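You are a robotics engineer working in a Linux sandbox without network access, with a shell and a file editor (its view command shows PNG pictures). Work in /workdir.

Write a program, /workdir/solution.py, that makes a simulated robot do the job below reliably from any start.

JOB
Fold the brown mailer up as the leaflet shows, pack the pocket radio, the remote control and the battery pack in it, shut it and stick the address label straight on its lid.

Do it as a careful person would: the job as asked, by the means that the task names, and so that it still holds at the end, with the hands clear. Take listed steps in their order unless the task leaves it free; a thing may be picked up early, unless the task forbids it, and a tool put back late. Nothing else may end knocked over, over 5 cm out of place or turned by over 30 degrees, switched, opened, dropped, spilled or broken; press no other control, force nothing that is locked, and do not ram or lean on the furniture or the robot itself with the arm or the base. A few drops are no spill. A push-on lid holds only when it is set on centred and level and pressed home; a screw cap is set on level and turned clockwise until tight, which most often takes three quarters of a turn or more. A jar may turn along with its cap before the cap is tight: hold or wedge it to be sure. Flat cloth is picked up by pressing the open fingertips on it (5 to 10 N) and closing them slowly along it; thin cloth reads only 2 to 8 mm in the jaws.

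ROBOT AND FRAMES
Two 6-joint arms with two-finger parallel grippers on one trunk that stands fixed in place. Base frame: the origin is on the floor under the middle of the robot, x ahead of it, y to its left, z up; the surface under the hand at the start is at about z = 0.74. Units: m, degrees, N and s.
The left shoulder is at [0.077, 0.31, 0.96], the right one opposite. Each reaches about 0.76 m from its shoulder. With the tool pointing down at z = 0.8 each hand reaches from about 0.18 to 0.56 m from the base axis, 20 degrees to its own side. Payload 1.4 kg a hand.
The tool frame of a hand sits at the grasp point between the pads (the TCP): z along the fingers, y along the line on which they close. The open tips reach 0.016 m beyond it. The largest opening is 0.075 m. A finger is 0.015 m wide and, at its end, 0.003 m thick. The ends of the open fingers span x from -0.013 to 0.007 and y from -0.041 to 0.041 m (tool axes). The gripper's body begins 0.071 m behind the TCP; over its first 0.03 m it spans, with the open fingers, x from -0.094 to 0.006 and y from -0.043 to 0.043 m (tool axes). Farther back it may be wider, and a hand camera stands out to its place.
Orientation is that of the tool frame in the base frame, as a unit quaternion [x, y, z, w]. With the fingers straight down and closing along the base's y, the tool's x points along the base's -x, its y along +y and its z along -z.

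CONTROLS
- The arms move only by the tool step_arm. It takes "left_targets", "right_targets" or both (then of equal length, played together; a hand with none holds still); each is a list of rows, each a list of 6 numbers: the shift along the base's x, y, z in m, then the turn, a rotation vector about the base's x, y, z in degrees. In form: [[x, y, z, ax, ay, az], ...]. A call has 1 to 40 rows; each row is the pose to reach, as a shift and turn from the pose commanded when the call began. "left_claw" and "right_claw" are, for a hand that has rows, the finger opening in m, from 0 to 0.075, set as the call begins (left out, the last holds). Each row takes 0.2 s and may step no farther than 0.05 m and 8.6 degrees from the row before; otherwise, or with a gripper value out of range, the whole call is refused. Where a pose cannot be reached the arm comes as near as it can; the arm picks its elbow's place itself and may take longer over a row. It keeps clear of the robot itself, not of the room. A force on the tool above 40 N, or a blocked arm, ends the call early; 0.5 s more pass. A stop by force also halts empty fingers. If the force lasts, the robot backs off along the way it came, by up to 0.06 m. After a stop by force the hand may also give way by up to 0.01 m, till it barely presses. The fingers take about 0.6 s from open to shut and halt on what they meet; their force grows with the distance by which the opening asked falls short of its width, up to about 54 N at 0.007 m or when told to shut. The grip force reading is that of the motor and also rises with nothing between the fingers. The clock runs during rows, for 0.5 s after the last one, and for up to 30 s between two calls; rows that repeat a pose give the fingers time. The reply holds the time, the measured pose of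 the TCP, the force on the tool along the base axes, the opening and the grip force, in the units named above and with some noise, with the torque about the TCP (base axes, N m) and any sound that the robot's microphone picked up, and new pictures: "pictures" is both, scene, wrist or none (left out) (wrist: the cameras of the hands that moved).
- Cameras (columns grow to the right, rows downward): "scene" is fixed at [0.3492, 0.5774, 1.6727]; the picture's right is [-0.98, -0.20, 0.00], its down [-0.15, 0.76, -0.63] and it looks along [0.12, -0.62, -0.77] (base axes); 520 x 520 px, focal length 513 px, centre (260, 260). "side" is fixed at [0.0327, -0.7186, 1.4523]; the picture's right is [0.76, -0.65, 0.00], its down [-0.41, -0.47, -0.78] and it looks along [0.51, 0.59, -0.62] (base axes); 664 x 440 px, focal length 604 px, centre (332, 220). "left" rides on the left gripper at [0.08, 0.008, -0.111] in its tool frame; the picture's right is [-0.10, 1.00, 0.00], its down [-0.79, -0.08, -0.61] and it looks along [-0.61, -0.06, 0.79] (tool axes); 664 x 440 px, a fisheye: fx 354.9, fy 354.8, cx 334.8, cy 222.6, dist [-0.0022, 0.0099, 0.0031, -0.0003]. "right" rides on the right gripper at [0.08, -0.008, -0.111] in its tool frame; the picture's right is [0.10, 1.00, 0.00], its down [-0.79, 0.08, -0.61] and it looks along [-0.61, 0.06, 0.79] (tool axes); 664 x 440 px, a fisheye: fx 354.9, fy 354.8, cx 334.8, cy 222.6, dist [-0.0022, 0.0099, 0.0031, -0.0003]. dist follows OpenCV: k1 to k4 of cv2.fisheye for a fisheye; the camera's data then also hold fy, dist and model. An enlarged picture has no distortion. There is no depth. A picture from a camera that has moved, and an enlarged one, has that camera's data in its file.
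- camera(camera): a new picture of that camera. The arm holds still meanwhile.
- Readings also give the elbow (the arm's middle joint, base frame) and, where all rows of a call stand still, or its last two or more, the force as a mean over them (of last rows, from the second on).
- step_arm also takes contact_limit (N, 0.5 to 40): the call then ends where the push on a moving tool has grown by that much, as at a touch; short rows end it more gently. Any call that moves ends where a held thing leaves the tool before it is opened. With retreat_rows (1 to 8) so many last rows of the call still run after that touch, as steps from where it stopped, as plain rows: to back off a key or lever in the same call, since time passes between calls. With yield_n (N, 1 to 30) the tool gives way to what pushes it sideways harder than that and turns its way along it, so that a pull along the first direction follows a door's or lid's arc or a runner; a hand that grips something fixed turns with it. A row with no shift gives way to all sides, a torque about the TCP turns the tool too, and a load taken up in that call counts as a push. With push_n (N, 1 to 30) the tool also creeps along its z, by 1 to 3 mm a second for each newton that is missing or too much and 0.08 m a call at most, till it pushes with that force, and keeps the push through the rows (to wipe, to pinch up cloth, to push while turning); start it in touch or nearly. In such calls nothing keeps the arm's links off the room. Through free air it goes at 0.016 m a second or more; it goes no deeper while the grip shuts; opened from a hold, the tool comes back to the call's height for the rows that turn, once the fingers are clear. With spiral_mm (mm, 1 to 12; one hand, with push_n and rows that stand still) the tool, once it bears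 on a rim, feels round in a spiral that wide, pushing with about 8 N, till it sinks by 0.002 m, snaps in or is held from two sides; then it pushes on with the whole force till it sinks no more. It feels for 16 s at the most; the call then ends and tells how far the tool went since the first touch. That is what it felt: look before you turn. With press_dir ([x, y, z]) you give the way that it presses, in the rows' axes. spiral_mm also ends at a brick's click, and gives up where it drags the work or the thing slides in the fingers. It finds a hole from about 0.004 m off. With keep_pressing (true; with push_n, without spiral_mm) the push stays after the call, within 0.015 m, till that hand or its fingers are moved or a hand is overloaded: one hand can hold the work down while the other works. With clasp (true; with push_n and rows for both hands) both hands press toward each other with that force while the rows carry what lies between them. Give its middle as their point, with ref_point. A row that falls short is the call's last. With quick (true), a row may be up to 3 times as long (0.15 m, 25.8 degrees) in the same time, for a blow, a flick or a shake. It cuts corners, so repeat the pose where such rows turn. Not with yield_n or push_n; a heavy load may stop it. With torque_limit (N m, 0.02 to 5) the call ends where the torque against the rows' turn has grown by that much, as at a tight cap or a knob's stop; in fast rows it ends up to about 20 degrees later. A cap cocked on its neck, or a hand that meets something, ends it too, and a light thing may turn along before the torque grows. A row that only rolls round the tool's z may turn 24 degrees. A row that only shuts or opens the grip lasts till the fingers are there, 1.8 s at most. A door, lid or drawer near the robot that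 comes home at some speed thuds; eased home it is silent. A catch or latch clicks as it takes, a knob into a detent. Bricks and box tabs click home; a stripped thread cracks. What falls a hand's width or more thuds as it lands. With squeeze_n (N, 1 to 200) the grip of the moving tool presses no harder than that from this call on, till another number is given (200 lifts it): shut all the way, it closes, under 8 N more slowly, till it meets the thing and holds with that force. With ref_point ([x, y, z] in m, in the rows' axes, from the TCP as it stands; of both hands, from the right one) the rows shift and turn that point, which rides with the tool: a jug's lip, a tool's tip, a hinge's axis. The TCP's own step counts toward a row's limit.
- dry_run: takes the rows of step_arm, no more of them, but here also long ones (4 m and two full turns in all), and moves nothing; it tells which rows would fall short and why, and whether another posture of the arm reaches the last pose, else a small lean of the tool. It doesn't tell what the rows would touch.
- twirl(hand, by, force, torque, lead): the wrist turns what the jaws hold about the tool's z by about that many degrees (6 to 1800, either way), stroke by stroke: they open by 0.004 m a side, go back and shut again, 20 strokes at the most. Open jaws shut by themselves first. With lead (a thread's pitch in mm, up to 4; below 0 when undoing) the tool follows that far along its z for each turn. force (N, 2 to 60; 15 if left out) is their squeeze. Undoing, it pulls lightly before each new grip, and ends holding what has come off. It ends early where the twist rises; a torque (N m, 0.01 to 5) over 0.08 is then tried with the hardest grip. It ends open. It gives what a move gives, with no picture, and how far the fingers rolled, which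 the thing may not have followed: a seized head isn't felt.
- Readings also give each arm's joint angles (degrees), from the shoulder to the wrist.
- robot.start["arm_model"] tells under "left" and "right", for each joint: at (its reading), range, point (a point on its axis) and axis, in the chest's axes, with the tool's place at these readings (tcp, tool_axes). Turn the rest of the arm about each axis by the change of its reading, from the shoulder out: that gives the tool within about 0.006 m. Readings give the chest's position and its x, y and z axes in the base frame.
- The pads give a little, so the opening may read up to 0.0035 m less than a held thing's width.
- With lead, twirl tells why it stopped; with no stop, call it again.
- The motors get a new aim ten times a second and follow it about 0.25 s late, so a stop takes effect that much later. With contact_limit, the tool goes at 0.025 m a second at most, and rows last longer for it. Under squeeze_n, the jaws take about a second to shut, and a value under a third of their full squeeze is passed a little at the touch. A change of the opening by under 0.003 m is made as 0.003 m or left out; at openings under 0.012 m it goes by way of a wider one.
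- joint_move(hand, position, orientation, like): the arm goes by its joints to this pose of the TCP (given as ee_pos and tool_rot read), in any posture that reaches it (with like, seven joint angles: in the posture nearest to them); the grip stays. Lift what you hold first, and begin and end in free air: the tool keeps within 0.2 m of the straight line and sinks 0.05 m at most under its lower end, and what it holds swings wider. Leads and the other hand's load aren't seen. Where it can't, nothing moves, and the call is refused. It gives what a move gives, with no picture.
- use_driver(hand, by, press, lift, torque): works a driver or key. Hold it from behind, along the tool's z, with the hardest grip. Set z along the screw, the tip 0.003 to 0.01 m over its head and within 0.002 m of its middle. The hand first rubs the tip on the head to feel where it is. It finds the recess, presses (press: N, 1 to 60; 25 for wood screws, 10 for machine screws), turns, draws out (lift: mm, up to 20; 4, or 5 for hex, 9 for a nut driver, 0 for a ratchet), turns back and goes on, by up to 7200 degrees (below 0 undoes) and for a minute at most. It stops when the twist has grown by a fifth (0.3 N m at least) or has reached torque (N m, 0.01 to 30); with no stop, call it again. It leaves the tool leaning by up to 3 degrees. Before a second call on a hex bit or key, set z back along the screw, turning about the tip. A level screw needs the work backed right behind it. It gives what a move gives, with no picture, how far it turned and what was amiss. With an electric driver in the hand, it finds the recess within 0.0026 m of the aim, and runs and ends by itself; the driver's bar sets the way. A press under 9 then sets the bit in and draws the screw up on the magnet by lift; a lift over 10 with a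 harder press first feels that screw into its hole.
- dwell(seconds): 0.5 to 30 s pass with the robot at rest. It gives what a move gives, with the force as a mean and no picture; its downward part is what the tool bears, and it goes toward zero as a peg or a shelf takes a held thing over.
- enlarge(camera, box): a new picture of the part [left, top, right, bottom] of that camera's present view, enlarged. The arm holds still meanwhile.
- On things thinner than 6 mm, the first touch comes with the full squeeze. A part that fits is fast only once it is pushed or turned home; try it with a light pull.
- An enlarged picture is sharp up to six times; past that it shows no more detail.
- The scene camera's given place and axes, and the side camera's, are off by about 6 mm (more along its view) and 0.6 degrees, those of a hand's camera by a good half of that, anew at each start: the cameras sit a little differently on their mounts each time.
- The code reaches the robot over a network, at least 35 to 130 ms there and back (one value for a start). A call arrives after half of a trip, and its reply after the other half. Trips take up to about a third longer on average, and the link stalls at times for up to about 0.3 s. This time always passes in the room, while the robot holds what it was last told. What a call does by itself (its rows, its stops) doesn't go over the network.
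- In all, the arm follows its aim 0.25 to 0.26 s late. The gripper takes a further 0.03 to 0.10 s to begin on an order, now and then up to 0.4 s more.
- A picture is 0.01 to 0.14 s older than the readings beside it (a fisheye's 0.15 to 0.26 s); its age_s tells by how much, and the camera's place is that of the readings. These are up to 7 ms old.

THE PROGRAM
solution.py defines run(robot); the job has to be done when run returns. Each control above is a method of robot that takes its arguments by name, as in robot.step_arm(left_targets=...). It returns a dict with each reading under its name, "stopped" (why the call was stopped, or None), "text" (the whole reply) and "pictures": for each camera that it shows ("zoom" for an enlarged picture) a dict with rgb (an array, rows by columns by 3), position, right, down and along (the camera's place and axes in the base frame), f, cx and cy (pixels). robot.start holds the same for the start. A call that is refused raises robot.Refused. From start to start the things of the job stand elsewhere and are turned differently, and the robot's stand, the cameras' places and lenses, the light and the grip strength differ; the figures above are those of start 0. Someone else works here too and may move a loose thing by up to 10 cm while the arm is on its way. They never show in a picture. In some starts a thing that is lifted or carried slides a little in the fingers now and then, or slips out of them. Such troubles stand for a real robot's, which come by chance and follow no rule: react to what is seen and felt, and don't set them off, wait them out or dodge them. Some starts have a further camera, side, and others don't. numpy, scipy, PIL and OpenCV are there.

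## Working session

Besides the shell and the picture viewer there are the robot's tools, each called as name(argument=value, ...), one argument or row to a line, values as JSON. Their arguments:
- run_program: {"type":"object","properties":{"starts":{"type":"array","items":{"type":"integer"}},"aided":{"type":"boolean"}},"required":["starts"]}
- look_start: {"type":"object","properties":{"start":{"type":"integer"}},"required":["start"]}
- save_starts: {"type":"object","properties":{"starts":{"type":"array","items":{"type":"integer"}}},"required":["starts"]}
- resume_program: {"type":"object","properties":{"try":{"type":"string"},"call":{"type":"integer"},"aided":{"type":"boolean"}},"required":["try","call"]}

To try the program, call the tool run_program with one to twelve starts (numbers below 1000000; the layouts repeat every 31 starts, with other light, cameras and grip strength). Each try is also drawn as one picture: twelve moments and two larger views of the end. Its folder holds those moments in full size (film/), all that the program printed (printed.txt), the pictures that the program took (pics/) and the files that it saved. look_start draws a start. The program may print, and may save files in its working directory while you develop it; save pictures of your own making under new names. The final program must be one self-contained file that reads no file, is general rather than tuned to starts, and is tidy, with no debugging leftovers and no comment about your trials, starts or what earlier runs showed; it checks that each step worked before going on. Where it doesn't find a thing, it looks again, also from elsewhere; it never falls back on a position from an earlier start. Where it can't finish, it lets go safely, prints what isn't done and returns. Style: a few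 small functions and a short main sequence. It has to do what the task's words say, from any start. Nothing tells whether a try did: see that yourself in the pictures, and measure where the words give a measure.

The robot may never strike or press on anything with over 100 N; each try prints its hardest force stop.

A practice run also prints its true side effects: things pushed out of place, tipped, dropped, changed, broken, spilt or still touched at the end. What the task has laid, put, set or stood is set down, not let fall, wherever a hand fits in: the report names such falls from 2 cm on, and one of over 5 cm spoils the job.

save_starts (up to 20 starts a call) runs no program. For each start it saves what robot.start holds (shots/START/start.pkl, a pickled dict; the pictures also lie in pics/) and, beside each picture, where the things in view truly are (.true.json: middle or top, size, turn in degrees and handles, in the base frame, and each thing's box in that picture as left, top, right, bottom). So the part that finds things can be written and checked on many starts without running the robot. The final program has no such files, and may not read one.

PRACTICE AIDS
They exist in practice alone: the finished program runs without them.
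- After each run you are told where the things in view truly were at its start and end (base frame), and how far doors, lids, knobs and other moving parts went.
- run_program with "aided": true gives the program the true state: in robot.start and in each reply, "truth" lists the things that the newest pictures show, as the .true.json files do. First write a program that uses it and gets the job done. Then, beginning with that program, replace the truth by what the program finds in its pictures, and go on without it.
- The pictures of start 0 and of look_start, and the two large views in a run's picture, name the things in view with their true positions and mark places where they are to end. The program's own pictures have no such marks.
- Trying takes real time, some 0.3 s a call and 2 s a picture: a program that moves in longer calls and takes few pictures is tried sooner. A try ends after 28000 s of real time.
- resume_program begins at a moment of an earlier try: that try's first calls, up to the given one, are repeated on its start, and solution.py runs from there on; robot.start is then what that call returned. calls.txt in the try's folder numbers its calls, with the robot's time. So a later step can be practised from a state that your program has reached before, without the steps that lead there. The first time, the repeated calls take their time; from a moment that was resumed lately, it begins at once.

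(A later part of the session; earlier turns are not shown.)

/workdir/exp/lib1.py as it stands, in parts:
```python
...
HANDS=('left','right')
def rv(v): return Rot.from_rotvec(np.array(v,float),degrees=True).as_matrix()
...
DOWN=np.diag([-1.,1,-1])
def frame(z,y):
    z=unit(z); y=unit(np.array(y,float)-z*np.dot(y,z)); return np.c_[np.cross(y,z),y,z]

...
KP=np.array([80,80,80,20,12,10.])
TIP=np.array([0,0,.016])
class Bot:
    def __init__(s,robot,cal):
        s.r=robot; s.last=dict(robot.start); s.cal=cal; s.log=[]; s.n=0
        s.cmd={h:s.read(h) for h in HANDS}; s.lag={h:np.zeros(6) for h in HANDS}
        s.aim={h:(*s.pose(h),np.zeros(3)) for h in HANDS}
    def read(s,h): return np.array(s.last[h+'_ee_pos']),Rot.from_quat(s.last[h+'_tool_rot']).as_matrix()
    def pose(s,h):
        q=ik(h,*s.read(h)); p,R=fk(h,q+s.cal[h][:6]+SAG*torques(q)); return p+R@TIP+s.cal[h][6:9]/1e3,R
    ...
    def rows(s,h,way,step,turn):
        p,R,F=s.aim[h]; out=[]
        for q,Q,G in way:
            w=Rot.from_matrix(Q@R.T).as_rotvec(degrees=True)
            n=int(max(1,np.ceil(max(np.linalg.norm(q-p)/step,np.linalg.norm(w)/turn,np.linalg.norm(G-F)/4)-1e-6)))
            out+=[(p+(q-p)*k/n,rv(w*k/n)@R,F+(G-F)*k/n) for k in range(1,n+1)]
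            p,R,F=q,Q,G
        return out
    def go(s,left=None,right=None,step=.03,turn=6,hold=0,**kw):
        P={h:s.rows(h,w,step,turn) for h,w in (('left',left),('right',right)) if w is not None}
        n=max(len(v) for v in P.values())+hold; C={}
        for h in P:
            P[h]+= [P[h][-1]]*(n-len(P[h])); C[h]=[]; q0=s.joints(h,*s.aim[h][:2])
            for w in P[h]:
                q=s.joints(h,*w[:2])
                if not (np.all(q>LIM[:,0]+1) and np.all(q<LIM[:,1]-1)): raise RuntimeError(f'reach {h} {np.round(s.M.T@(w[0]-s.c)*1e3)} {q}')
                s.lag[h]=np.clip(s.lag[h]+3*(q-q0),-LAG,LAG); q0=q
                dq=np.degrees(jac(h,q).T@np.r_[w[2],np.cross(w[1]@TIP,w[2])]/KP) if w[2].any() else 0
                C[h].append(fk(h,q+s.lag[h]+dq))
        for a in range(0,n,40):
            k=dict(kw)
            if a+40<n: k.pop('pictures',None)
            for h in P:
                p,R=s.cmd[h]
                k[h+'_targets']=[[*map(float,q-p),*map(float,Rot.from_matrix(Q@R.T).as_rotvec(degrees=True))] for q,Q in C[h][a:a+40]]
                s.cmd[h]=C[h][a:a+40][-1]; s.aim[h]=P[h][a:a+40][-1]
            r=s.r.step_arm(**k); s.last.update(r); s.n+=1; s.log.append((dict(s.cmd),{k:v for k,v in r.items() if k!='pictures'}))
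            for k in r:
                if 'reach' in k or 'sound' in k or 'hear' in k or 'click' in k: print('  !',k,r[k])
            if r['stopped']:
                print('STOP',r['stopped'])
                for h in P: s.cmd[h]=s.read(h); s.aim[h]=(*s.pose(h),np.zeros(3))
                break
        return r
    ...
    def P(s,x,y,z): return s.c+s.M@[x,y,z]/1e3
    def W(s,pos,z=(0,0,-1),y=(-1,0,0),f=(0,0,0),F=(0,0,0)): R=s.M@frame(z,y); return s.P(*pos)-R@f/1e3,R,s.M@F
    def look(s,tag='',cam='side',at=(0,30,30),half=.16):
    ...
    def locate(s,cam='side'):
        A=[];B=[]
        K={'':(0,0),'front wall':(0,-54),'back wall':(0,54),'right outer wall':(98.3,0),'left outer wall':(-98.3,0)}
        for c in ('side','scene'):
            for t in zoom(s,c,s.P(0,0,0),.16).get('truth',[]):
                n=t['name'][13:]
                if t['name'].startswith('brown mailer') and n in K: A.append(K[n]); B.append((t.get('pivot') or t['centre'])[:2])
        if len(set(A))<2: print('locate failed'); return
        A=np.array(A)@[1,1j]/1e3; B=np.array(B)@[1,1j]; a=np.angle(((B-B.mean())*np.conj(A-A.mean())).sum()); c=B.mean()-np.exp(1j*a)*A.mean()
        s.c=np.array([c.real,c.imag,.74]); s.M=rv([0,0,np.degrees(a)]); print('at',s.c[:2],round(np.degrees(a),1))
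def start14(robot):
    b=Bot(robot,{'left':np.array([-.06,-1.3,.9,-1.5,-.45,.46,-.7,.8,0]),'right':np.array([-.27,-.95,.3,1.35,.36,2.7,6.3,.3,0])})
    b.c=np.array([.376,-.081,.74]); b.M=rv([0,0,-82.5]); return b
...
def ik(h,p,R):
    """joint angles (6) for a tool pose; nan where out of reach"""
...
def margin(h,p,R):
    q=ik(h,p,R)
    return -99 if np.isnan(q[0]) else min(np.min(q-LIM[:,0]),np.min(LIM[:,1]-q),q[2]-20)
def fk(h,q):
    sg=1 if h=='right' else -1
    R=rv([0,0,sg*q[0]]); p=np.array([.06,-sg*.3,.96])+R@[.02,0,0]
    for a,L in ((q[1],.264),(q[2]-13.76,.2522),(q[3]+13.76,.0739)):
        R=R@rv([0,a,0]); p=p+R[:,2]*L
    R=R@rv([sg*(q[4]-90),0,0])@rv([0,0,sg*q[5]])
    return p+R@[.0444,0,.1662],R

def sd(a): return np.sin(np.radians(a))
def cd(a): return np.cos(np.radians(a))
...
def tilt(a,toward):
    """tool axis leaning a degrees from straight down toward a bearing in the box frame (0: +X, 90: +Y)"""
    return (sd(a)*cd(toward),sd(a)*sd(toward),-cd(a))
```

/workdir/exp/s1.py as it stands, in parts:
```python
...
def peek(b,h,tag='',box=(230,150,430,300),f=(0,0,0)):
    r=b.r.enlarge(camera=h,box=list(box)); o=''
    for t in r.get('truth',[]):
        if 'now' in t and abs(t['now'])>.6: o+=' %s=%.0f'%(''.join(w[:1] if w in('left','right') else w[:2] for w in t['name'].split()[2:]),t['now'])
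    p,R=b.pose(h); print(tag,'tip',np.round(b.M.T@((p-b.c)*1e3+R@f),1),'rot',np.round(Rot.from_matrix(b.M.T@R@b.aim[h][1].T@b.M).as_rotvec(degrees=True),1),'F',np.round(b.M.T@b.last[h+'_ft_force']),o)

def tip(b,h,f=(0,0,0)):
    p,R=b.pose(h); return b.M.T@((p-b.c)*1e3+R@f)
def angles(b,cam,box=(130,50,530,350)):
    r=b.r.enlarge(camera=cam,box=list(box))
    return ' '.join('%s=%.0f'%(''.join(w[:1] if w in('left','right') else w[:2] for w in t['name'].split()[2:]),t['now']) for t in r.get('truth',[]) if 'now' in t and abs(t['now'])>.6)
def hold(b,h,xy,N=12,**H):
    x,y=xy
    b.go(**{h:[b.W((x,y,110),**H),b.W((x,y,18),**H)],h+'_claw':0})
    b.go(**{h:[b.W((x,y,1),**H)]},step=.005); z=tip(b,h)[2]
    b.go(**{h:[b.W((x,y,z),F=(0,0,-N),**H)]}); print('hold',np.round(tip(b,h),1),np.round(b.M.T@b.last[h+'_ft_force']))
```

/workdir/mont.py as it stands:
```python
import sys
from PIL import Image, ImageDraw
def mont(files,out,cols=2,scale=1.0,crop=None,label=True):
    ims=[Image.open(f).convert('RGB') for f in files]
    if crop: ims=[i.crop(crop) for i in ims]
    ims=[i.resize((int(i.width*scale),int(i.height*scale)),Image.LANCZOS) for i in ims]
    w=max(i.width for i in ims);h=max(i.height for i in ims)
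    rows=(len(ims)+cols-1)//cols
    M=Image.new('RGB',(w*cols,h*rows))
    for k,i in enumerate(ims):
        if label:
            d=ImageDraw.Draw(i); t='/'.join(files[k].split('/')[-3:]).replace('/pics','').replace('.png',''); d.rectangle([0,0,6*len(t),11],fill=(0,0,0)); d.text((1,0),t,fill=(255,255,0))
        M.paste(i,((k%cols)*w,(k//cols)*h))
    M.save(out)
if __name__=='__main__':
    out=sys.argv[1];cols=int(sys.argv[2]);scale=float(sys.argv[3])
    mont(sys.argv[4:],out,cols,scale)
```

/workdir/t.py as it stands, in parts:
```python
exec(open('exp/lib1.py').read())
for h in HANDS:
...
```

```bash
cd /workdir; python3 - <<'E'
s=open('exp/lib1.py').read()
s=s.replace("np.zeros(3)) for h in HANDS}","np.zeros(6)) for h in HANDS}").replace("s.aim[h]=(*s.pose(h),np.zeros(3))","s.aim[h]=(*s.pose(h),np.zeros(6))")
s=s.replace("np.r_[w[2],np.cross(w[1]@TIP,w[2])]/KP","np.r_[w[2][:3],w[2][3:]+np.cross(w[1]@TIP,w[2][:3])]/KP")
s=s.replace("F=(0,0,0)): R=s.M@frame(z,y); return s.P(*pos)-R@f/1e3,R,s.M@F","F=(0,0,0),T=(0,0,0)): R=s.M@frame(z,y); return s.P(*pos)-R@f/1e3,R,np.r_[s.M@F,s.M@T+np.cross(R@f/1e3,s.M@F)]")
open('exp/lib1.py','w').write(s)
E
cat > exp/e5.py <<'E'
def pinch_roll(b,h,hinge,out,L,pitch,sy,N=14,sq=10,rolls=(8,),gap=3):
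    """hinge: point on the hinge (mm); out: unit vector from hinge to edge"""
    W=b.W; out=np.array([*out,0.]); ax=np.cross(out,[0,0,1]); f=np.array([0,-sy*37.5,0])
    def H(t,f=f): R=rv(ax*t)@frame((0,0,-1),out*sy)@rv([0,pitch,0]); return dict(z=R[:,2],y=R[:,1],f=f)
    p=np.array([*hinge,0.])+out*(L+gap-75); up=np.array([0,0,1.])
    b.go(**{h:[W(p+up*70,**H(-2)),W(p+up*18,**H(-2))],h+'_claw':.075})
    b.go(**{h:[W(p+up*2,**H(-2))]},step=.005); z=tip(b,h,f)[2]; o=[tip(b,h,f)]; p=p+up*z
    b.go(**{h:[W(p,F=(0,0,-N),T=-ax*N*.02,**H(-2))]}); o+=[tip(b,h,f),tip(b,h,-f)]
    r=b.go(**{h:[W(p,F=(0,0,-N),T=-ax*N*.02,**H(-2,f*.93))]*2,h+'_claw':0},squeeze_n=sq,hold=4); op=r[h+'_opening']*1e3; g=f*op/75
    print('  ',*[np.round(q,1) for q in o],'op',op,r[h+'_gripper_force'],angles(b,h,(180,120,480,330)))
    p=tip(b,h,g); t0=0
    for t in rolls:
        r=b.go(**{h:[W(p,F=(0,0,-N+3),T=ax*.2,**H(u,g)) for u in np.linspace(t0,t,int(abs(t-t0)/2)+1)]},step=.004); t0=t
        print('  ',t,np.round(tip(b,h,g),1),np.round(tip(b,h,-g),1),r[h+'_opening'],r[h+'_gripper_force'],angles(b,h,(180,120,480,330)))
    b.go(**{h:[W(p,**H(t,g))],h+'_claw':.075},hold=2)
    b.go(**{h:[W(p+up*60,**H(t,g))]}); print('   rest',angles(b,h))
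def run(robot):
    b=start14(robot)
    for pitch,N,sq in ((0,14,10),(20,14,10),(-20,14,10),(0,10,6)):
        print(pitch,N,sq); pinch_roll(b,'right',(50,-54),(0,-1),67.5,pitch,1,N,sq); b.locate()
    pinch_roll(b,'right',(50,-54),(0,-1),67.5,0,1,rolls=(10,20,30))
E
./mk e5
```

```text
dry ok 62 calls
```

run_program(
  starts=[14],
  aided=true,
)

```text
start 14: the program ran to its end; ended at 61 s after 62 calls; force stops 0; side effects: none; picture: runs/021_start14/film.png
truly, at the start (base frame, m): brown mailer middle [0.376, -0.081, 0.741], turned -82.0 degrees; pocket radio middle [0.334, 0.216, 0.748], turned -82.0 degrees; brown mailer inside top [0.38, -0.08, 0.743], turned -82.0 degrees; remote control middle [0.462, 0.275, 0.748], turned -116.0 degrees; battery pack middle [0.545, 0.192, 0.748], turned -96.0 degrees; address label middle [0.449, -0.428, 0.815], turned -71.0 degrees; brown mailer front wall middle [0.289, -0.093, 0.741], turned to 0.0 degrees (shut 90.0, open 0.0); brown mailer right front ear middle [0.306, -0.21, 0.741], turned to -0.0 degrees (shut 90.0, open 0.0); brown mailer right outer wall middle [0.393, -0.212, 0.741], turned to -0.0 degrees (shut 90.0, open 0.0); brown mailer left front ear middle [0.274, 0.025, 0.741], turned to -0.0 degrees (shut 90.0, open 0.0); brown mailer right wall top middle [0.398, -0.249, 0.741], turned to 0.0 degrees (shut 90.0, open 0.0); brown mailer back wall middle [0.463, -0.069, 0.741], turned to -0.0 degrees (shut 90.0, open 0.0); brown mailer left outer wall middle [0.358, 0.05, 0.741], turned to -0.0 degrees (shut 90.0, open 0.0); brown mailer right back ear middle [0.477, -0.187, 0.741], turned to 0.0 degrees (shut 90.0, open 0.0); brown mailer right inner wall middle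 [0.403, -0.286, 0.741], turned to 0.0 degrees (shut 90.0, open 0.0); brown mailer left wall top middle [0.353, 0.087, 0.741], turned to 0.0 degrees (shut 90.0, open 0.0)
truly, at the end (base frame, m): brown mailer middle [0.367, -0.087, 0.742], turned -83.0 degrees; pocket radio middle [0.334, 0.216, 0.748], turned -82.0 degrees; brown mailer inside top [0.371, -0.086, 0.743], turned -83.0 degrees; remote control middle [0.462, 0.275, 0.748], turned -116.0 degrees; battery pack middle [0.545, 0.192, 0.748], turned -96.0 degrees; address label middle [0.449, -0.428, 0.815], turned -71.0 degrees; brown mailer front wall middle [0.28, -0.098, 0.742], turned to 0.0 degrees (shut 90.0, open 0.0); brown mailer right front ear middle [0.296, -0.215, 0.742], turned to 0.2 degrees (shut 90.0, open 0.0); brown mailer right outer wall middle [0.384, -0.218, 0.742], turned to 0.0 degrees (shut 90.0, open 0.0); brown mailer right wall top middle [0.388, -0.256, 0.742], turned to -0.0 degrees (shut 90.0, open 0.0); brown mailer back wall middle [0.455, -0.076, 0.742], turned to -0.0 degrees (shut 90.0, open 0.0); brown mailer left front ear middle [0.267, 0.02, 0.742], turned to 0.3 degrees (shut 90.0, open 0.0); brown mailer right back ear middle [0.468, -0.194, 0.742], turned to 0.0 degrees (shut 90.0, open 0.0); brown mailer right inner wall middle [0.393, -0.292, 0.742], turned to -0.0 degrees (shut 90.0, open 0.0); brown mailer left outer wall middle [0.351, 0.045, 0.742], turned to 0.0 degrees (shut 90.0, open 0.0); brown mailer left back ear middle [0.439, 0.042, 0.742], turned to 0.0 degrees (shut 90.0, open 0.0)
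truly, parts that move: brown mailer front wall turns from 90 (shut) to 0 (open) degrees: 0 at the start, 0 to 12.1 on the way, 0 at the end; brown mailer right front ear turns from 90 (shut) to 0 (open) degrees: -0 at the start, -0 to 0.2 on the way, 0.2 at the end; brown mailer right outer wall turns from 90 (shut) to 0 (open) degrees: -0 at the start, -0 to 0.1 on the way, 0 at the end; brown mailer left front ear turns from 90 (shut) to 0 (open) degrees: -0 at the start, -0 to 0.3 on the way, 0.3 at the end; brown mailer right wall top turns from 90 (shut) to 0 (open) degrees: 0 at the start, 0 to 0 on the way, -0 at the end; brown mailer back wall turns from 90 (shut) to 0 (open) degrees: -0 at the start, -0.1 to -0 on the way, -0 at the end; brown mailer left outer wall turns from 90 (shut) to 0 (open) degrees: -0 at the start, -0 to 0.1 on the way, 0 at the end; brown mailer right back ear turns from 90 (shut) to 0 (open) degrees: 0 at the start, 0 to 0 on the way, 0 at the end
0 14 10
   [ 50.2 -50.4   4.5] [ 49.4 -51.8   4.2] [  49.8 -126.8    2.2] op 68.9 10.3 frwa=1
   8 [ 51.1 -55.5   4.1] [  51.2 -123.7   14.1] 0.0683 8.8 frwa=10
   rest 
at [ 0.3754 -0.0808] -82.2
20 14 10
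   [ 50.6 -51.6   7.9] [ 48.9 -52.6   6.7] [  49.  -127.6    4.6] op 60.8 6.7 frwa=2
   8 [ 50.  -61.9   5.6] [  50.9 -122.    15. ] 0.0445 0.0 
   rest 
at [ 0.3774 -0.0836] -82.1
-20 14 10
   [ 50.7 -50.6   6.4] [ 51.4 -51.7   5.8] [  51.  -126.7    4. ] op 70.3 8.5 
   8 [ 52.  -55.    5.7] [  51.8 -124.6   15.6] 0.07 6.4 frwa=10
   rest 
at [ 0.3766 -0.0838] -82.2
0 10 6
   [ 50.4 -51.1   5.1] [ 49.5 -52.8   4.4] [  49.7 -127.7    2.3] op 69.4 3.9 
   8 [ 50.5 -53.6   3.7] [  50.8 -122.3   13.5] 0.0532 0.0 
   rest 
at [ 0.3746 -0.0842] -82.7
   [ 50.7 -51.    4.8] [ 49.5 -52.5   4. ] [  49.6 -127.5    2. ] op 68.9 8.5 frwa=1
   10 [ 52.  -55.9   4.3] [  51.8 -123.7   16.5] 0.0686 6.5 frwa=12
   20 [ 51.  -55.2   2.3] [  51.5 -119.7   26.7] 0.0526 0.0 
   30 [ 49.6 -54.6  -5. ] [  51.  -114.    29.9] 0.0216 0.1 
   rest
```

```bash
cd /workdir; python3 - <<'E'
s=open('exp/e5.py').read()
s=s[:s.index('def run')]
s=s.replace("T=-ax*N*.02","T=-ax*.25").replace("print('   rest',angles(b,h))","print('   rest',angles(b,h)); return r[h+'_opening']>op/1e3-.005")
s=s.replace("r[h+'_gripper_force'],angles(b,h,(180,120,480,330)))\n    b.go","r[h+'_gripper_force'],np.round(b.M.T@r[h+'_ft_force']),angles(b,h,(180,120,480,330)))\n    b.go")
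open('exp/s1.py','a').write(s)
E
cat > exp/e5.py <<'E'
def run(robot):
    b=start14(robot); W=b.W
    for pitch,N,sq in ((-10,20,14),(-10,24,20),(0,20,18)):
        print(pitch,N,sq); ok=pinch_roll(b,'right',(50,-54),(0,-1),67.5,pitch,1,N,sq,rolls=(12,18,25,34)); b.locate()
        if ok: break
    pinch_roll(b,'right',(173,0),(1,0),67,-10,-1,20,14,rolls=(12,22,34)); b.locate()
    pinch_roll(b,'right',(87.3,183),(1,0),59.7,-25,-1,20,14,rolls=(12,22,34),gap=5); b.locate()
E
./mk e5
```

```text
dry ok 50 calls
```

```bash
cd /workdir; sed -i "s/pinch_roll(b,'right',(173,0),(1,0),67,-10,-1,/pinch_roll(b,'left',(-173,15),(-1,0),67,-10,1,/" exp/e5.py; python3 - <<'E'
s=open('/workdir/exp/e5.py').read()
s=s.replace("    pinch_roll(b,'left'","    b.go(right=[W((150,0,200))])\n    pinch_roll(b,'left'")
open('/workdir/exp/e5.py','w').write(s)
E
./mk e5
```

```text
dry ok 51 calls
```

run_program(
  starts=[14],
  aided=true,
)

```text
start 14: the program ran to its end; ended at 95 s after 87 calls; force stops 0; side effects: ml box lid is still touched; ml box right dust is still touched; picture: runs/022_start14/film.png
truly, at the start (base frame, m): brown mailer middle [0.376, -0.081, 0.741], turned -82.0 degrees; pocket radio middle [0.334, 0.216, 0.748], turned -82.0 degrees; brown mailer inside top [0.38, -0.08, 0.743], turned -82.0 degrees; remote control middle [0.462, 0.275, 0.748], turned -116.0 degrees; battery pack middle [0.545, 0.192, 0.748], turned -96.0 degrees; address label middle [0.449, -0.428, 0.815], turned -71.0 degrees; brown mailer front wall middle [0.289, -0.093, 0.741], turned to 0.0 degrees (shut 90.0, open 0.0); brown mailer right front ear middle [0.306, -0.21, 0.741], turned to -0.0 degrees (shut 90.0, open 0.0); brown mailer right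 outer wall middle [0.393, -0.212, 0.741], turned to -0.0 degrees (shut 90.0, open 0.0); brown mailer left front ear middle [0.274, 0.025, 0.741], turned to -0.0 degrees (shut 90.0, open 0.0); brown mailer right wall top middle [0.398, -0.249, 0.741], turned to 0.0 degrees (shut 90.0, open 0.0); brown mailer back wall middle [0.463, -0.069, 0.741], turned to -0.0 degrees (shut 90.0, open 0.0); brown mailer left outer wall middle [0.358, 0.05, 0.741], turned to -0.0 degrees (shut 90.0, open 0.0); brown mailer right back ear middle [0.477, -0.187, 0.741], turned to 0.0 degrees (shut 90.0, open 0.0); brown mailer right inner wall middle [0.403, -0.286, 0.741], turned to 0.0 degrees (shut 90.0, open 0.0); brown mailer left wall top middle [0.353, 0.087, 0.741], turned to 0.0 degrees (shut 90.0, open 0.0)
truly, at the end (base frame, m): brown mailer middle [0.367, -0.066, 0.742], turned -83.0 degrees; pocket radio middle [0.333, 0.224, 0.748], turned -83.0 degrees; brown mailer inside top [0.371, -0.065, 0.743], turned -83.0 degrees; remote control middle [0.462, 0.275, 0.748], turned -116.0 degrees; battery pack middle [0.545, 0.192, 0.748], turned -96.0 degrees; address label middle [0.449, -0.428, 0.815], turned -71.0 degrees; brown mailer right lid wing middle [0.554, -0.155, 0.743], turned to 4.5 degrees (shut 90.0, open 0.0); brown mailer left wall top middle [0.346, 0.103, 0.742], turned to 0.6 degrees (shut 90.0, open 0.0); brown mailer right back ear middle [0.468, -0.173, 0.742], turned to 0.2 degrees (shut 90.0, open 0.0); brown mailer left inner wall middle [0.341, 0.139, 0.743], turned to 0.8 degrees (shut 90.0, open 0.0); brown mailer left outer wall middle [0.351, 0.066, 0.742], turned to 0.0 degrees (shut 90.0, open 0.0); brown mailer lid middle [0.54, -0.044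, 0.741], turned to 0.0 degrees (shut 90.0, open 0.0); brown mailer left back ear middle [0.438, 0.063, 0.742], turned to 0.0 degrees (shut 90.0, open 0.0); brown mailer left front ear middle [0.269, 0.041, 0.754], turned to -0.0 degrees (shut 90.0, open 0.0); brown mailer tuck flap middle [0.623, -0.033, 0.742], turned to 0.2 degrees (shut 90.0, open 0.0); brown mailer back wall middle [0.455, -0.055, 0.742], turned to -0.1 degrees (shut 90.0, open 0.0)
truly, parts that move: brown mailer front wall turns from 90 (shut) to 0 (open) degrees: 0 at the start, 0 to 53.1 on the way, 22.3 at the end; brown mailer right front ear turns from 90 (shut) to 0 (open) degrees: -0 at the start, -0 to -0 on the way, 0 at the end; brown mailer right outer wall turns from 90 (shut) to 0 (open) degrees: -0 at the start, -0 to 0.1 on the way, -0 at the end; brown mailer left front ear turns from 90 (shut) to 0 (open) degrees: -0 at the start, -0 to -0 on the way, -0 at the end; brown mailer right wall top turns from 90 (shut) to 0 (open) degrees: 0 at the start, 0 to 0 on the way, 0 at the end; brown mailer back wall turns from 90 (shut) to 0 (open) degrees: -0 at the start, -0.1 to -0 on the way, -0.1 at the end; brown mailer left outer wall turns from 90 (shut) to 0 (open) degrees: -0 at the start, -0.1 to 0.2 on the way, 0 at the end; brown mailer right back ear turns from 90 (shut) to 0 (open) degrees: 0 at the start, 0 to 0.2 on the way, 0.2 at the end
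   4.2] [  50.8 -123.7   26.6] 0.0641 9.8 [-1. -2. 16.] frwa=20
   25 [ 50.9 -56.5   4.2] [  51.1 -120.1   34.3] 0.0641 9.2 [-1. -2. 17.] frwa=26
   34 [ 50.8 -56.    4.5] [  51.1 -113.7   44.6] 0.063 11.7 [-1. -1. 14.] frwa=36
   rest frwa=11
at [ 0.3748 -0.0812] -82.4
-10 24 20
   [ 49.5 -50.4   5.6] [ 50.9 -56.2   2.7] [  51.1 -131.2    1.8] op 70.0 17.0 frwa=11
   12 [ 50.9 -56.6   3.6] [  51.2 -124.9   19.1] 0.0647 17.1 [-2. -1. 22.] frwa=25
   18 [ 51.  -56.1   3.5] [  51.2 -122.5   25.7] 0.0638 16.0 [-1. -2. 21.] frwa=31
   25 [ 50.9 -55.2   3.7] [  51.1 -118.4   33.8] 0.0624 17.8 [-2. -0. 21.] frwa=38
   34 [ 51.  -54.6   3.7] [  51.4 -112.4   43.1] 0.0624 17.1 [-2.  0. 17.] frwa=47
   rest frwa=17
at [ 0.3738 -0.0814] -82.3
0 20 18
   [ 50.8 -51.3   5.1] [ 50.7 -53.2   3.5] [  50.6 -128.2    1.7] op 63.8 17.2 frwa=17
   12 [ 51.8 -58.5   3.9] [  51.7 -120.7   17.8] 0.0619 14.8 [-1. -2. 18.] frwa=31
   18 [ 51.4 -58.4   4.2] [  51.5 -119.    24.2] 0.0616 16.8 [-0. -1. 17.] frwa=37
   25 [ 51.7 -58.1   4.7] [  51.8 -115.8   31.9] 0.0605 15.6 [-1. -1. 15.] frwa=44
   34 [ 51.6 -57.1   4.4] [  51.7 -110.    40.2] 0.0605 15.2 [ 0. -1. 16.] frwa=53
   rest frwa=22
at [ 0.3722 -0.0818] -82.4
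   [-166.8   14.2    3.2] [-169.3   13.6    1.7] [-244.3   13.6    0. ] op 73.89999999999999 10.5 lwato=1
   12 [-163.    14.7    0.9] [-235.5   14.3   15.3] 0.0563 0.2 [ 1.  2. 16.] linwa=1 lwato=2 frwa=22
   22 [-157.4   15.2   -4.6] [-226.7   14.5   21.3] 0.0249 0.0 [-0. -1. 14.] lwato=1 linwa=1 frwa=22
   34 [-158.5   15.1  -14.5] [-221.1   13.2   24.7] 0.0 45.2 [2. 1. 9.] linwa=1 frwa=22
   rest lwato=1 linwa=1 frwa=22
at [ 0.3674 -0.0654] -82.8
   [ 75.2 183.2   4.8] [ 77.1 179.9  -0.3] [152.1 179.7  -2.3] op 66.9 9.5 linwa=1
   12 [ 81.7 180.9   0.2] [147.  180.8  14.9] 0.0599 7.5 [ 1. -4. 19.] rliwi=16 linwa=1
   22 [ 83.  181.3  -0.5] [144.5 181.1  25.7] 0.0535 12.7 [ 0.  0. 17.] rliwi=26 linwa=1
  ! right hand out of reach, approached as far as the arm can row 4 (row 4: the arm would meet the other arm; short by 0.004 m and 3.0 degrees)
   34 [ 82.9 181.2  -0.8] [143.4 181.2  27.7] 0.0535 13.0 [ 1. -3. 17.] rliwi=28 linwa=1
  ! right hand out of reach, approached as far as the arm can row 1 (row 1: the arm would meet the other arm; short by 0.015 m and 2.0 degrees)
  ! right hand out of reach, approached as far as the arm can row 1 (row 1: the arm would meet the other arm; short by 0.043 m and 1.0 degrees)
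   rest rliwi=4 linwa=1
at [ 0.3672 -0.0657] -82.9
```

```bash
cd /workdir
cat > exp/e5.py <<'E'
def run(robot):
    b=start14(robot); W=b.W
    pinch_roll(b,'right',(50,-54),(0,-1),67.5,-10,1,20,14,rolls=(42,)); b.locate()
    f=(0,25,0); R=rv([28,0,0])@frame((0,0,-1),(0,-1,0)); H=dict(z=R[:,2],y=R[:,1],f=f)
    b.go(right=[W((50,-135,60),**H),W((50,-128,6),**H)],right_claw=.05)
    hold(b,'left',(-65,22),12,z=tilt(40,0),y=(0,1,0))
    arc=lambda t,r=56,d=2,X=50:(X,-54-r*cd(t)-d*sd(t),1.3+r*sd(t)-d*cd(t))
    b.go(right=[W((50,-108,8),**H),W(arc(20),**H)],step=.005); peek(b,'right',f=f)
    t0=20
    for t in (50,70,90,110,125,140,155):
        b.go(right=[W(arc(u),**H) for u in np.arange(t0,t+1,5)],step=.008); peek(b,'right',t,f=f)
        t0=t-50
        if t<60: t0=t; continue
        b.go(right=[W(arc(u),**H) for u in np.arange(t,t0-1,-5)],step=.008,right_claw=.075); print('  rest',angles(b,'right'))
        b.go(right=[W(arc(t0),**H)],right_claw=.05)
    robot.dwell(seconds=20); print('  later',angles(b,'right'))
E
./mk e5
```

```text
dry ok 52 calls
```

run_program(
  starts=[14],
  aided=true,
)

```text
start 14: the program crashed; ended at 17 s after 8 calls; force stops 0; side effects: ml box front is still touched; picture: runs/023_start14/film.png
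truly, at the start (base frame, m): brown mailer middle [0.376, -0.081, 0.741], turned -82.0 degrees; pocket radio middle [0.334, 0.216, 0.748], turned -82.0 degrees; brown mailer inside top [0.38, -0.08, 0.743], turned -82.0 degrees; remote control middle [0.462, 0.275, 0.748], turned -116.0 degrees; battery pack middle [0.545, 0.192, 0.748], turned -96.0 degrees; address label middle [0.449, -0.428, 0.815], turned -71.0 degrees; brown mailer front wall middle [0.289, -0.093, 0.741], turned to 0.0 degrees (shut 90.0, open 0.0); brown mailer right front ear middle [0.306, -0.21, 0.741], turned to -0.0 degrees (shut 90.0, open 0.0); brown mailer right outer wall middle [0.393, -0.212, 0.741], turned to -0.0 degrees (shut 90.0, open 0.0); brown mailer left front ear middle [0.274, 0.025, 0.741], turned to -0.0 degrees (shut 90.0, open 0.0); brown mailer right wall top middle [0.398, -0.249, 0.741], turned to 0.0 degrees (shut 90.0, open 0.0); brown mailer back wall middle [0.463, -0.069, 0.741], turned to -0.0 degrees (shut 90.0, open 0.0); brown mailer left outer wall middle [0.358, 0.05, 0.741], turned to -0.0 degrees (shut 90.0, open 0.0); brown mailer right back ear middle [0.477, -0.187, 0.741], turned to 0.0 degrees (shut 90.0, open 0.0); brown mailer right inner wall middle [0.403, -0.286, 0.741], turned to 0.0 degrees (shut 90.0, open 0.0); brown mailer left wall top middle [0.353, 0.087, 0.741], turned to 0.0 degrees (shut 90.0, open 0.0)
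truly, at the end (base frame, m): brown mailer middle [0.364, -0.085, 0.742], turned -83.0 degrees; pocket radio middle [0.334, 0.216, 0.748], turned -82.0 degrees; brown mailer inside top [0.368, -0.085, 0.743], turned -83.0 degrees; remote control middle [0.462, 0.275, 0.748], turned -116.0 degrees; battery pack middle [0.545, 0.192, 0.748], turned -96.0 degrees; address label middle [0.449, -0.428, 0.815], turned -71.0 degrees; brown mailer front wall middle [0.277, -0.096, 0.742], turned to 1.8 degrees (shut 90.0, open 0.0); brown mailer right front ear middle [0.292, -0.213, 0.742], turned to 0.0 degrees (shut 90.0, open 0.0); brown mailer right outer wall middle [0.379, -0.217, 0.742], turned to 0.1 degrees (shut 90.0, open 0.0); brown mailer right wall top middle [0.384, -0.254, 0.742], turned to 0.0 degrees (shut 90.0, open 0.0); brown mailer back wall middle [0.452, -0.075, 0.742], turned to -0.6 degrees (shut 90.0, open 0.0); brown mailer left front ear middle [0.264, 0.023, 0.742], turned to 0.0 degrees (shut 90.0, open 0.0); brown mailer right inner wall middle [0.388, -0.291, 0.742], turned to -0.0 degrees (shut 90.0, open 0.0); brown mailer right back ear middle [0.464, -0.194, 0.742], turned to 0.0 degrees (shut 90.0, open 0.0); brown mailer left outer wall middle [0.349, 0.046, 0.742], turned to 0.0 degrees (shut 90.0, open 0.0); brown mailer left wall top middle [0.344, 0.083, 0.742], turned to -0.0 degrees (shut 90.0, open 0.0)
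truly, parts that move: brown mailer front wall turns from 90 (shut) to 0 (open) degrees: 0 at the start, 0 to 2.2 on the way, 1.8 at the end; brown mailer right front ear turns from 90 (shut) to 0 (open) degrees: -0 at the start, -0 to -0 on the way, 0 at the end; brown mailer right outer wall turns from 90 (shut) to 0 (open) degrees: -0 at the start, -0 to 0.1 on the way, 0.1 at the end; brown mailer left front ear turns from 90 (shut) to 0 (open) degrees: -0 at the start, -0 to -0 on the way, 0 at the end; brown mailer right wall top turns from 90 (shut) to 0 (open) degrees: 0 at the start, 0 to 0 on the way, 0 at the end; brown mailer back wall turns from 90 (shut) to 0 (open) degrees: -0 at the start, -0.6 to -0 on the way, -0.6 at the end; brown mailer left outer wall turns from 90 (shut) to 0 (open) degrees: -0 at the start, -0 to 0.1 on the way, 0 at the end; brown mailer right back ear turns from 90 (shut) to 0 (open) degrees: 0 at the start, 0 to 0 on the way, 0 at the end
   [ 49.7 -51.    5.1] [ 48.9 -53.8   4.1] [  49.1 -128.8    2.7] op 70.3 15.4 
   42 [ 51.1 -55.7 -11.7] [  52.2 -107.5   35.8] 0.0112 0.0 [-1.  3.  5.] frwa=2
Traceback (most recent call last):
  File "solution.py", line 183, in run
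    pinch_roll(b,'right',(50,-54),(0,-1),67.5,-10,1,20,14,rolls=(42,)); b.locate()
    ~~~~~~~~~~^^^^^^^^^^^^^^^^^^^^^^^^^^^^^^^^^^^^^^^^^^^^^^^^^^^^^^^^
  File "solution.py", line 180, in pinch_roll
    b.go(**{h:[W(p+up*60,**H(t,g))]}); print('   rest',angles(b,h)); return r[h+'_opening']>op/1e3-.005
    ~~~~^^^^^^^^^^^^^^^^^^^^^^^^^^^^^
  File "solution.py", line 43, in go
    if not (np.all(q>LIM[:,0]+1) and np.all(q<LIM[:,1]-1)): raise RuntimeError(f'reach {h} {np.round(s.M.T@(w[0]-s.c)*1e3)} {q}')
                                                            ^^^^^^^^^^^^^^^^^^^^^^^^^^^^^^^^^^^^^^^^^^^^^^^^^^^^^^^^^^^^^^^^^^^^^
RuntimeError: reach right [ 50. -81.  87.] [ 27.7461  49.5612  79.1168  87.4983  66.7899 -76.7083]
```

```bash
cd /workdir; head -4 runs/022_start14/printed.txt; python3 mont.py v/a.png 3 0.7 $(ls runs/023_start14/pics/*zoom*.png | head -1) $(ls runs/022_start14/pics/*zoom*.png | head -2)
```

```text
-10 20 14
   [ 49.7 -51.    5.1] [ 48.9 -53.8   4.1] [  49.1 -128.8    2.7] op 70.3 14.6 
   12 [ 50.5 -57.5   4.2] [  50.5 -126.    19.9] 0.0647 12.1 [-2. -2. 20.] frwa=14
   18 [ 50.7 -57.    4.2] [  50.8 -123.7   26.6] 0.0641 9.8 [-1. -2. 16.] frwa=20
```

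View /workdir/v/a.png

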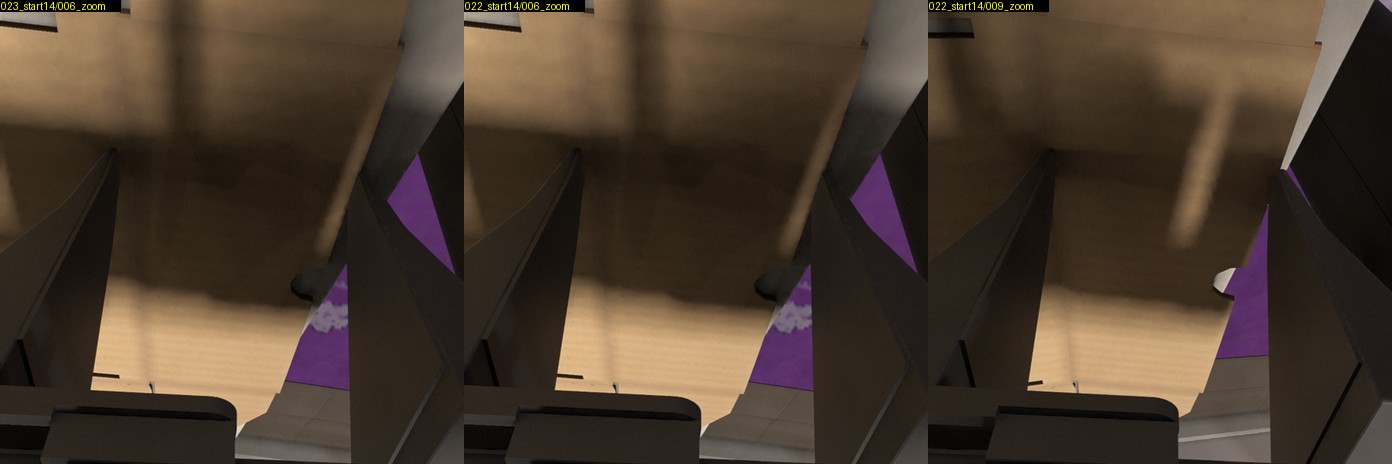

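```bash
cd /workdir; python3 - <<'E'
s=open('exp/s1.py').read()
s=s[:s.index('def pinch_roll')]
s+='''def pinch_roll(b,h,hinge,out,L,pitch,sy,N=20,sq=14,top=36,gap=3,share=.5,see=True):
    W=b.W; out=np.array([*out,0.]); ax=np.cross(out,[0,0,1]); f=np.array([0,-sy*37.5,0])
    def H(t,f=f): R=rv(ax*t)@frame((0,0,-1),out*sy)@rv([0,pitch,0]); return dict(z=R[:,2],y=R[:,1],f=f)
    p=np.array([*hinge,0.])+out*(L+gap-75); up=np.array([0,0,1.]); T=-ax*N*share*.075
    b.go(**{h:[W(p+up*50,**H(-2)),W(p+up*16,**H(-2))],h+'_claw':.075})
    b.go(**{h:[W(p+up*2,**H(-2))]},step=.005); z=tip(b,h,f)[2]; p=p+up*z
    b.go(**{h:[W(p,F=(0,0,-N),T=T,**H(-2))]}); o=[round(tip(b,h,f)[2],1),round(tip(b,h,-f)[2],1)]
    r=b.go(**{h:[W(p,F=(0,0,-N),T=T,**H(-2,f*.95))]*2,h+'_claw':(L-14)/1e3},squeeze_n=sq,hold=3); op=r[h+'_opening']*1e3; g=f*op/75; o+=[op]
    p=tip(b,h,g); t0=-2
    for t in sorted({10,top}):
        r=b.go(**{h:[W(p,F=(0,0,-N),T=ax*0,**H(t0,g))]*(t0<0)+[W(p,F=(0,0,-N),T=ax*.2,**H(u,g)) for u in np.linspace(t0,t,int(abs(t-t0)/2)+1)]},step=.004); t0=t
        ok=r[h+'_opening']*1e3>L-10; o+=[t,r[h+'_opening']*1e3,angles(b,h,(180,120,480,330)) if see else '']
        if not ok: break
    b.go(**{h:[W(p,**H(t,g))],h+'_claw':.075},hold=2)
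    b.go(**{h:[W(p+up*25+out*10,**H(t,g)),W(p+up*60+out*10,**H(t/3,g))]}); print((pitch,N,sq,share),*o); return ok
'''
open('exp/s1.py','w').write(s)
s=open('exp/e5.py').read()
s=s.replace("    pinch_roll(b,'right',(50,-54),(0,-1),67.5,-10,1,20,14,rolls=(42,)); b.locate()\n","""    for pitch,N,sq,sh in ((-10,20,12,.5),(-10,20,9,.5),(-3,20,12,.5),(-20,20,12,.5),(-10,14,9,.5),(-10,24,16,.4),(-28,20,12,.5)):
        pinch_roll(b,'right',(50,-54),(0,-1),67.5,pitch,1,N,sq,top=10,share=sh); b.locate()
    for k in range(3):
        ok=pinch_roll(b,'right',(50,-54),(0,-1),67.5,-10,1,22,14,top=38); b.locate()
        if ok: break
""")
open('exp/e5.py','w').write(s)
s=open('exp/lib1.py').read()
s=s.replace("; print('at',s.c[:2],round(np.degrees(a),1))","")
open('exp/lib1.py','w').write(s)
E
./mk e5
```

```text
dry ok 122 calls
```

run_program(
  starts=[14],
  aided=true,
)

```text
start 14: the program ran to its end; ended at 187 s after 122 calls; force stops 0; side effects: ml box is still touched; picture: runs/024_start14/film.png
truly, at the start (base frame, m): brown mailer middle [0.376, -0.081, 0.741], turned -82.0 degrees; pocket radio middle [0.334, 0.216, 0.748], turned -82.0 degrees; brown mailer inside top [0.38, -0.08, 0.743], turned -82.0 degrees; remote control middle [0.462, 0.275, 0.748], turned -116.0 degrees; battery pack middle [0.545, 0.192, 0.748], turned -96.0 degrees; address label middle [0.449, -0.428, 0.815], turned -71.0 degrees; brown mailer front wall middle [0.289, -0.093, 0.741], turned to 0.0 degrees (shut 90.0, open 0.0); brown mailer right front ear middle [0.306, -0.21, 0.741], turned to -0.0 degrees (shut 90.0, open 0.0); brown mailer right outer wall middle [0.393, -0.212, 0.741], turned to -0.0 degrees (shut 90.0, open 0.0); brown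 mailer left front ear middle [0.274, 0.025, 0.741], turned to -0.0 degrees (shut 90.0, open 0.0); brown mailer right wall top middle [0.398, -0.249, 0.741], turned to 0.0 degrees (shut 90.0, open 0.0); brown mailer back wall middle [0.463, -0.069, 0.741], turned to -0.0 degrees (shut 90.0, open 0.0); brown mailer left outer wall middle [0.358, 0.05, 0.741], turned to -0.0 degrees (shut 90.0, open 0.0); brown mailer right back ear middle [0.477, -0.187, 0.741], turned to 0.0 degrees (shut 90.0, open 0.0); brown mailer right inner wall middle [0.403, -0.286, 0.741], turned to 0.0 degrees (shut 90.0, open 0.0); brown mailer left wall top middle [0.353, 0.087, 0.741], turned to 0.0 degrees (shut 90.0, open 0.0)
truly, at the end (base frame, m): brown mailer middle [0.369, -0.085, 0.741], turned -83.0 degrees; pocket radio middle [0.334, 0.216, 0.748], turned -82.0 degrees; brown mailer inside top [0.373, -0.085, 0.743], turned -83.0 degrees; remote control middle [0.462, 0.275, 0.748], turned -116.0 degrees; battery pack middle [0.545, 0.192, 0.748], turned -96.0 degrees; address label middle [0.449, -0.428, 0.815], turned -71.0 degrees; brown mailer left outer wall middle [0.353, 0.046, 0.742], turned to 0.0 degrees (shut 90.0, open 0.0); brown mailer left back ear middle [0.44, 0.044, 0.742], turned to 0.0 degrees (shut 90.0, open 0.0); brown mailer left wall top middle [0.348, 0.083, 0.742], turned to -0.0 degrees (shut 90.0, open 0.0); brown mailer back wall middle [0.457, -0.074, 0.741], turned to 0.0 degrees (shut 90.0, open 0.0); brown mailer left front ear middle [0.269, 0.022, 0.749], turned to 0.1 degrees (shut 90.0, open 0.0); brown mailer front wall middle [0.283, -0.096, 0.749], turned to 12.8 degrees (shut 90.0, open 0.0); brown mailer left inner wall middle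 [0.344, 0.12, 0.742], turned to -0.0 degrees (shut 90.0, open 0.0); brown mailer left lid wing middle [0.528, 0.048, 0.742], turned to 0.0 degrees (shut 90.0, open 0.0); brown mailer right front ear middle [0.299, -0.214, 0.749], turned to 0.1 degrees (shut 90.0, open 0.0); brown mailer right outer wall middle [0.386, -0.217, 0.742], turned to 0.0 degrees (shut 90.0, open 0.0)
truly, parts that move: brown mailer front wall turns from 90 (shut) to 0 (open) degrees: 0 at the start, 0 to 39.5 on the way, 12.8 at the end; brown mailer right front ear turns from 90 (shut) to 0 (open) degrees: -0 at the start, -0 to 0.1 on the way, 0.1 at the end; brown mailer right outer wall turns from 90 (shut) to 0 (open) degrees: -0 at the start, -0 to 0.4 on the way, 0 at the end; brown mailer left front ear turns from 90 (shut) to 0 (open) degrees: -0 at the start, -0 to 0.1 on the way, 0.1 at the end; brown mailer right wall top turns from 90 (shut) to 0 (open) degrees: 0 at the start, 0 to 0 on the way, -0 at the end; brown mailer back wall turns from 90 (shut) to 0 (open) degrees: -0 at the start, -0.1 to -0 on the way, 0 at the end; brown mailer left outer wall turns from 90 (shut) to 0 (open) degrees: -0 at the start, -0 to 0.1 on the way, 0 at the end; brown mailer right back ear turns from 90 (shut) to 0 (open) degrees: 0 at the start, 0 to 0.1 on the way, 0.1 at the end
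(-10, 20, 12, 0.5) 4.8 2.9 70.8 10 64.10000000000001 frwa=12
(-10, 20, 9, 0.5) 4.5 2.7 70.3 10 61.9 frwa=12
(-3, 20, 12, 0.5) 4.0 2.1 71.4 10 68.6 frwa=12
(-20, 20, 12, 0.5) 5.5 3.7 69.4 10 65.0 frwa=12
(-10, 14, 9, 0.5) 5.2 3.1 68.3 10 63.0 frwa=12
(-10, 24, 16, 0.4) 4.0 2.5 69.2 10 65.5 frwa=12
(-28, 20, 12, 0.5) 5.6 4.1 69.4 10 64.10000000000001 frwa=12
(-10, 22, 14, 0.5) 4.5 2.8 69.7 10 65.5 frwa=12 38 63.6 frwa=40
  ! right hand out of reach, approached as far as the arm can row 7 (row 7: the arm would meet the robot's body; short by 0.005 m and 7.0 degrees)
hold [-64.1  22.6   5.1] [-2. -0. 12.]
 tip [  45.7 -108.5   79.1] rot [-5.6  2.8 -0. ] F [-0.  0. -3.]  frwa=13
50 tip [ 45.8 -93.5 104.6] rot [-5.6  2.8  0.3] F [-1.  1. -2.]  frwa=13
70 tip [ 47.3 -77.3 115.7] rot [-5.6  2.9  0.3] F [ 2. -4. -1.]  frwa=13
  rest frwa=13
90 tip [ 48.  -60.8 116.2] rot [-6.   2.   0.1] F [ 2. -3. -1.]  frwa=13
  rest frwa=13
110 tip [ 47.  -39.4 114.2] rot [-5.8  2.6 -0.2] F [ 1. -3.  0.]  frwa=13
  rest frwa=13
125 tip [ 47.5 -26.9 108. ] rot [-6.   2.4  0.2] F [ 1. -3. -1.]  frwa=13
  rest frwa=13
140 tip [ 47.  -16.   98.9] rot [-5.7  2.4  0.1] F [ 1. -3. -0.]  frwa=13
  rest frwa=13
155 tip [47.3 -6.9 87.4] rot [-5.8  2.2  0.1] F [ 1. -2. -0.]  frwa=13
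  rest frwa=13
  later frwa=13
```

```bash
cd /workdir
cat > exp/e6.py <<'E'
def run(robot):
    b=start14(robot); rng=np.random.default_rng(1); out=[]
    b.go(left=[(np.array([.25,.55,1.0]),rv([0,0,40])@DOWN,np.zeros(6))])
    p0,R0=b.cmd['right']; t0=time.time()
    while len(out)<700:
        p=np.array([rng.uniform(.12,.40),rng.uniform(-.42,.1),rng.uniform(.74,.86)])
        a=rng.uniform(0,50); be=rng.uniform(0,360); z=np.array(tilt(a,be)); ya=rng.uniform(0,360)
        R=frame(z,(cd(ya),sd(ya),0)); q=ik('right',p,R)
        if margin('right',p,R)<4: continue
        W=p+R@[-.0444,0,-.1662]
        if min(W[0],p[0],(p+R@[.08,0,-.12])[0])>.24: continue
        q0=ik('right',p0,R0); rows=[]
        for k in (.25,.5,.75,1):
            pk,Rk=fk('right',q0+(q-q0)*k); rows.append([*map(float,pk-p0),*map(float,Rot.from_matrix(Rk@R0.T).as_rotvec(degrees=True))])
        try: r=robot.dry_run(right_targets=rows)
        except robot.Refused as e: print('refused',e); continue
        out.append((p,R,q,{k:v for k,v in r.items() if k!='pictures'}))
        if len(out)<4: print(str(out[-1][3].get('text'))[:400])
        if 'ee_pos' in str(r.keys()) and len(out)>3 and time.time()-t0<.5: break
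    pickle.dump(out,open('probe.pkl','wb'))
E
./mk e6
```

```text
  File "/workdir/solution.py", line 43, in go
    if not (np.all(q>LIM[:,0]+1) and np.all(q<LIM[:,1]-1)): raise RuntimeError(f'reach {h} {np.round(s.M.T@(w[0]-s.c)*1e3)} {q}')
                                                            ^^^^^^^^^^^^^^^^^^^^^^^^^^^^^^^^^^^^^^^^^^^^^^^^^^^^^^^^^^^^^^^^^^^^^
RuntimeError: reach left [-642.  -43.  260.] [-50.9645  20.5097  72.0928  88.6755  90.45   -11.4845]
```

```bash
cd /workdir; sed -i 's/\[.25,.55,1.0\]/[.25,.55,.92]/' exp/e6.py; ./mk e6
```

```text
dry ok 5 calls
```

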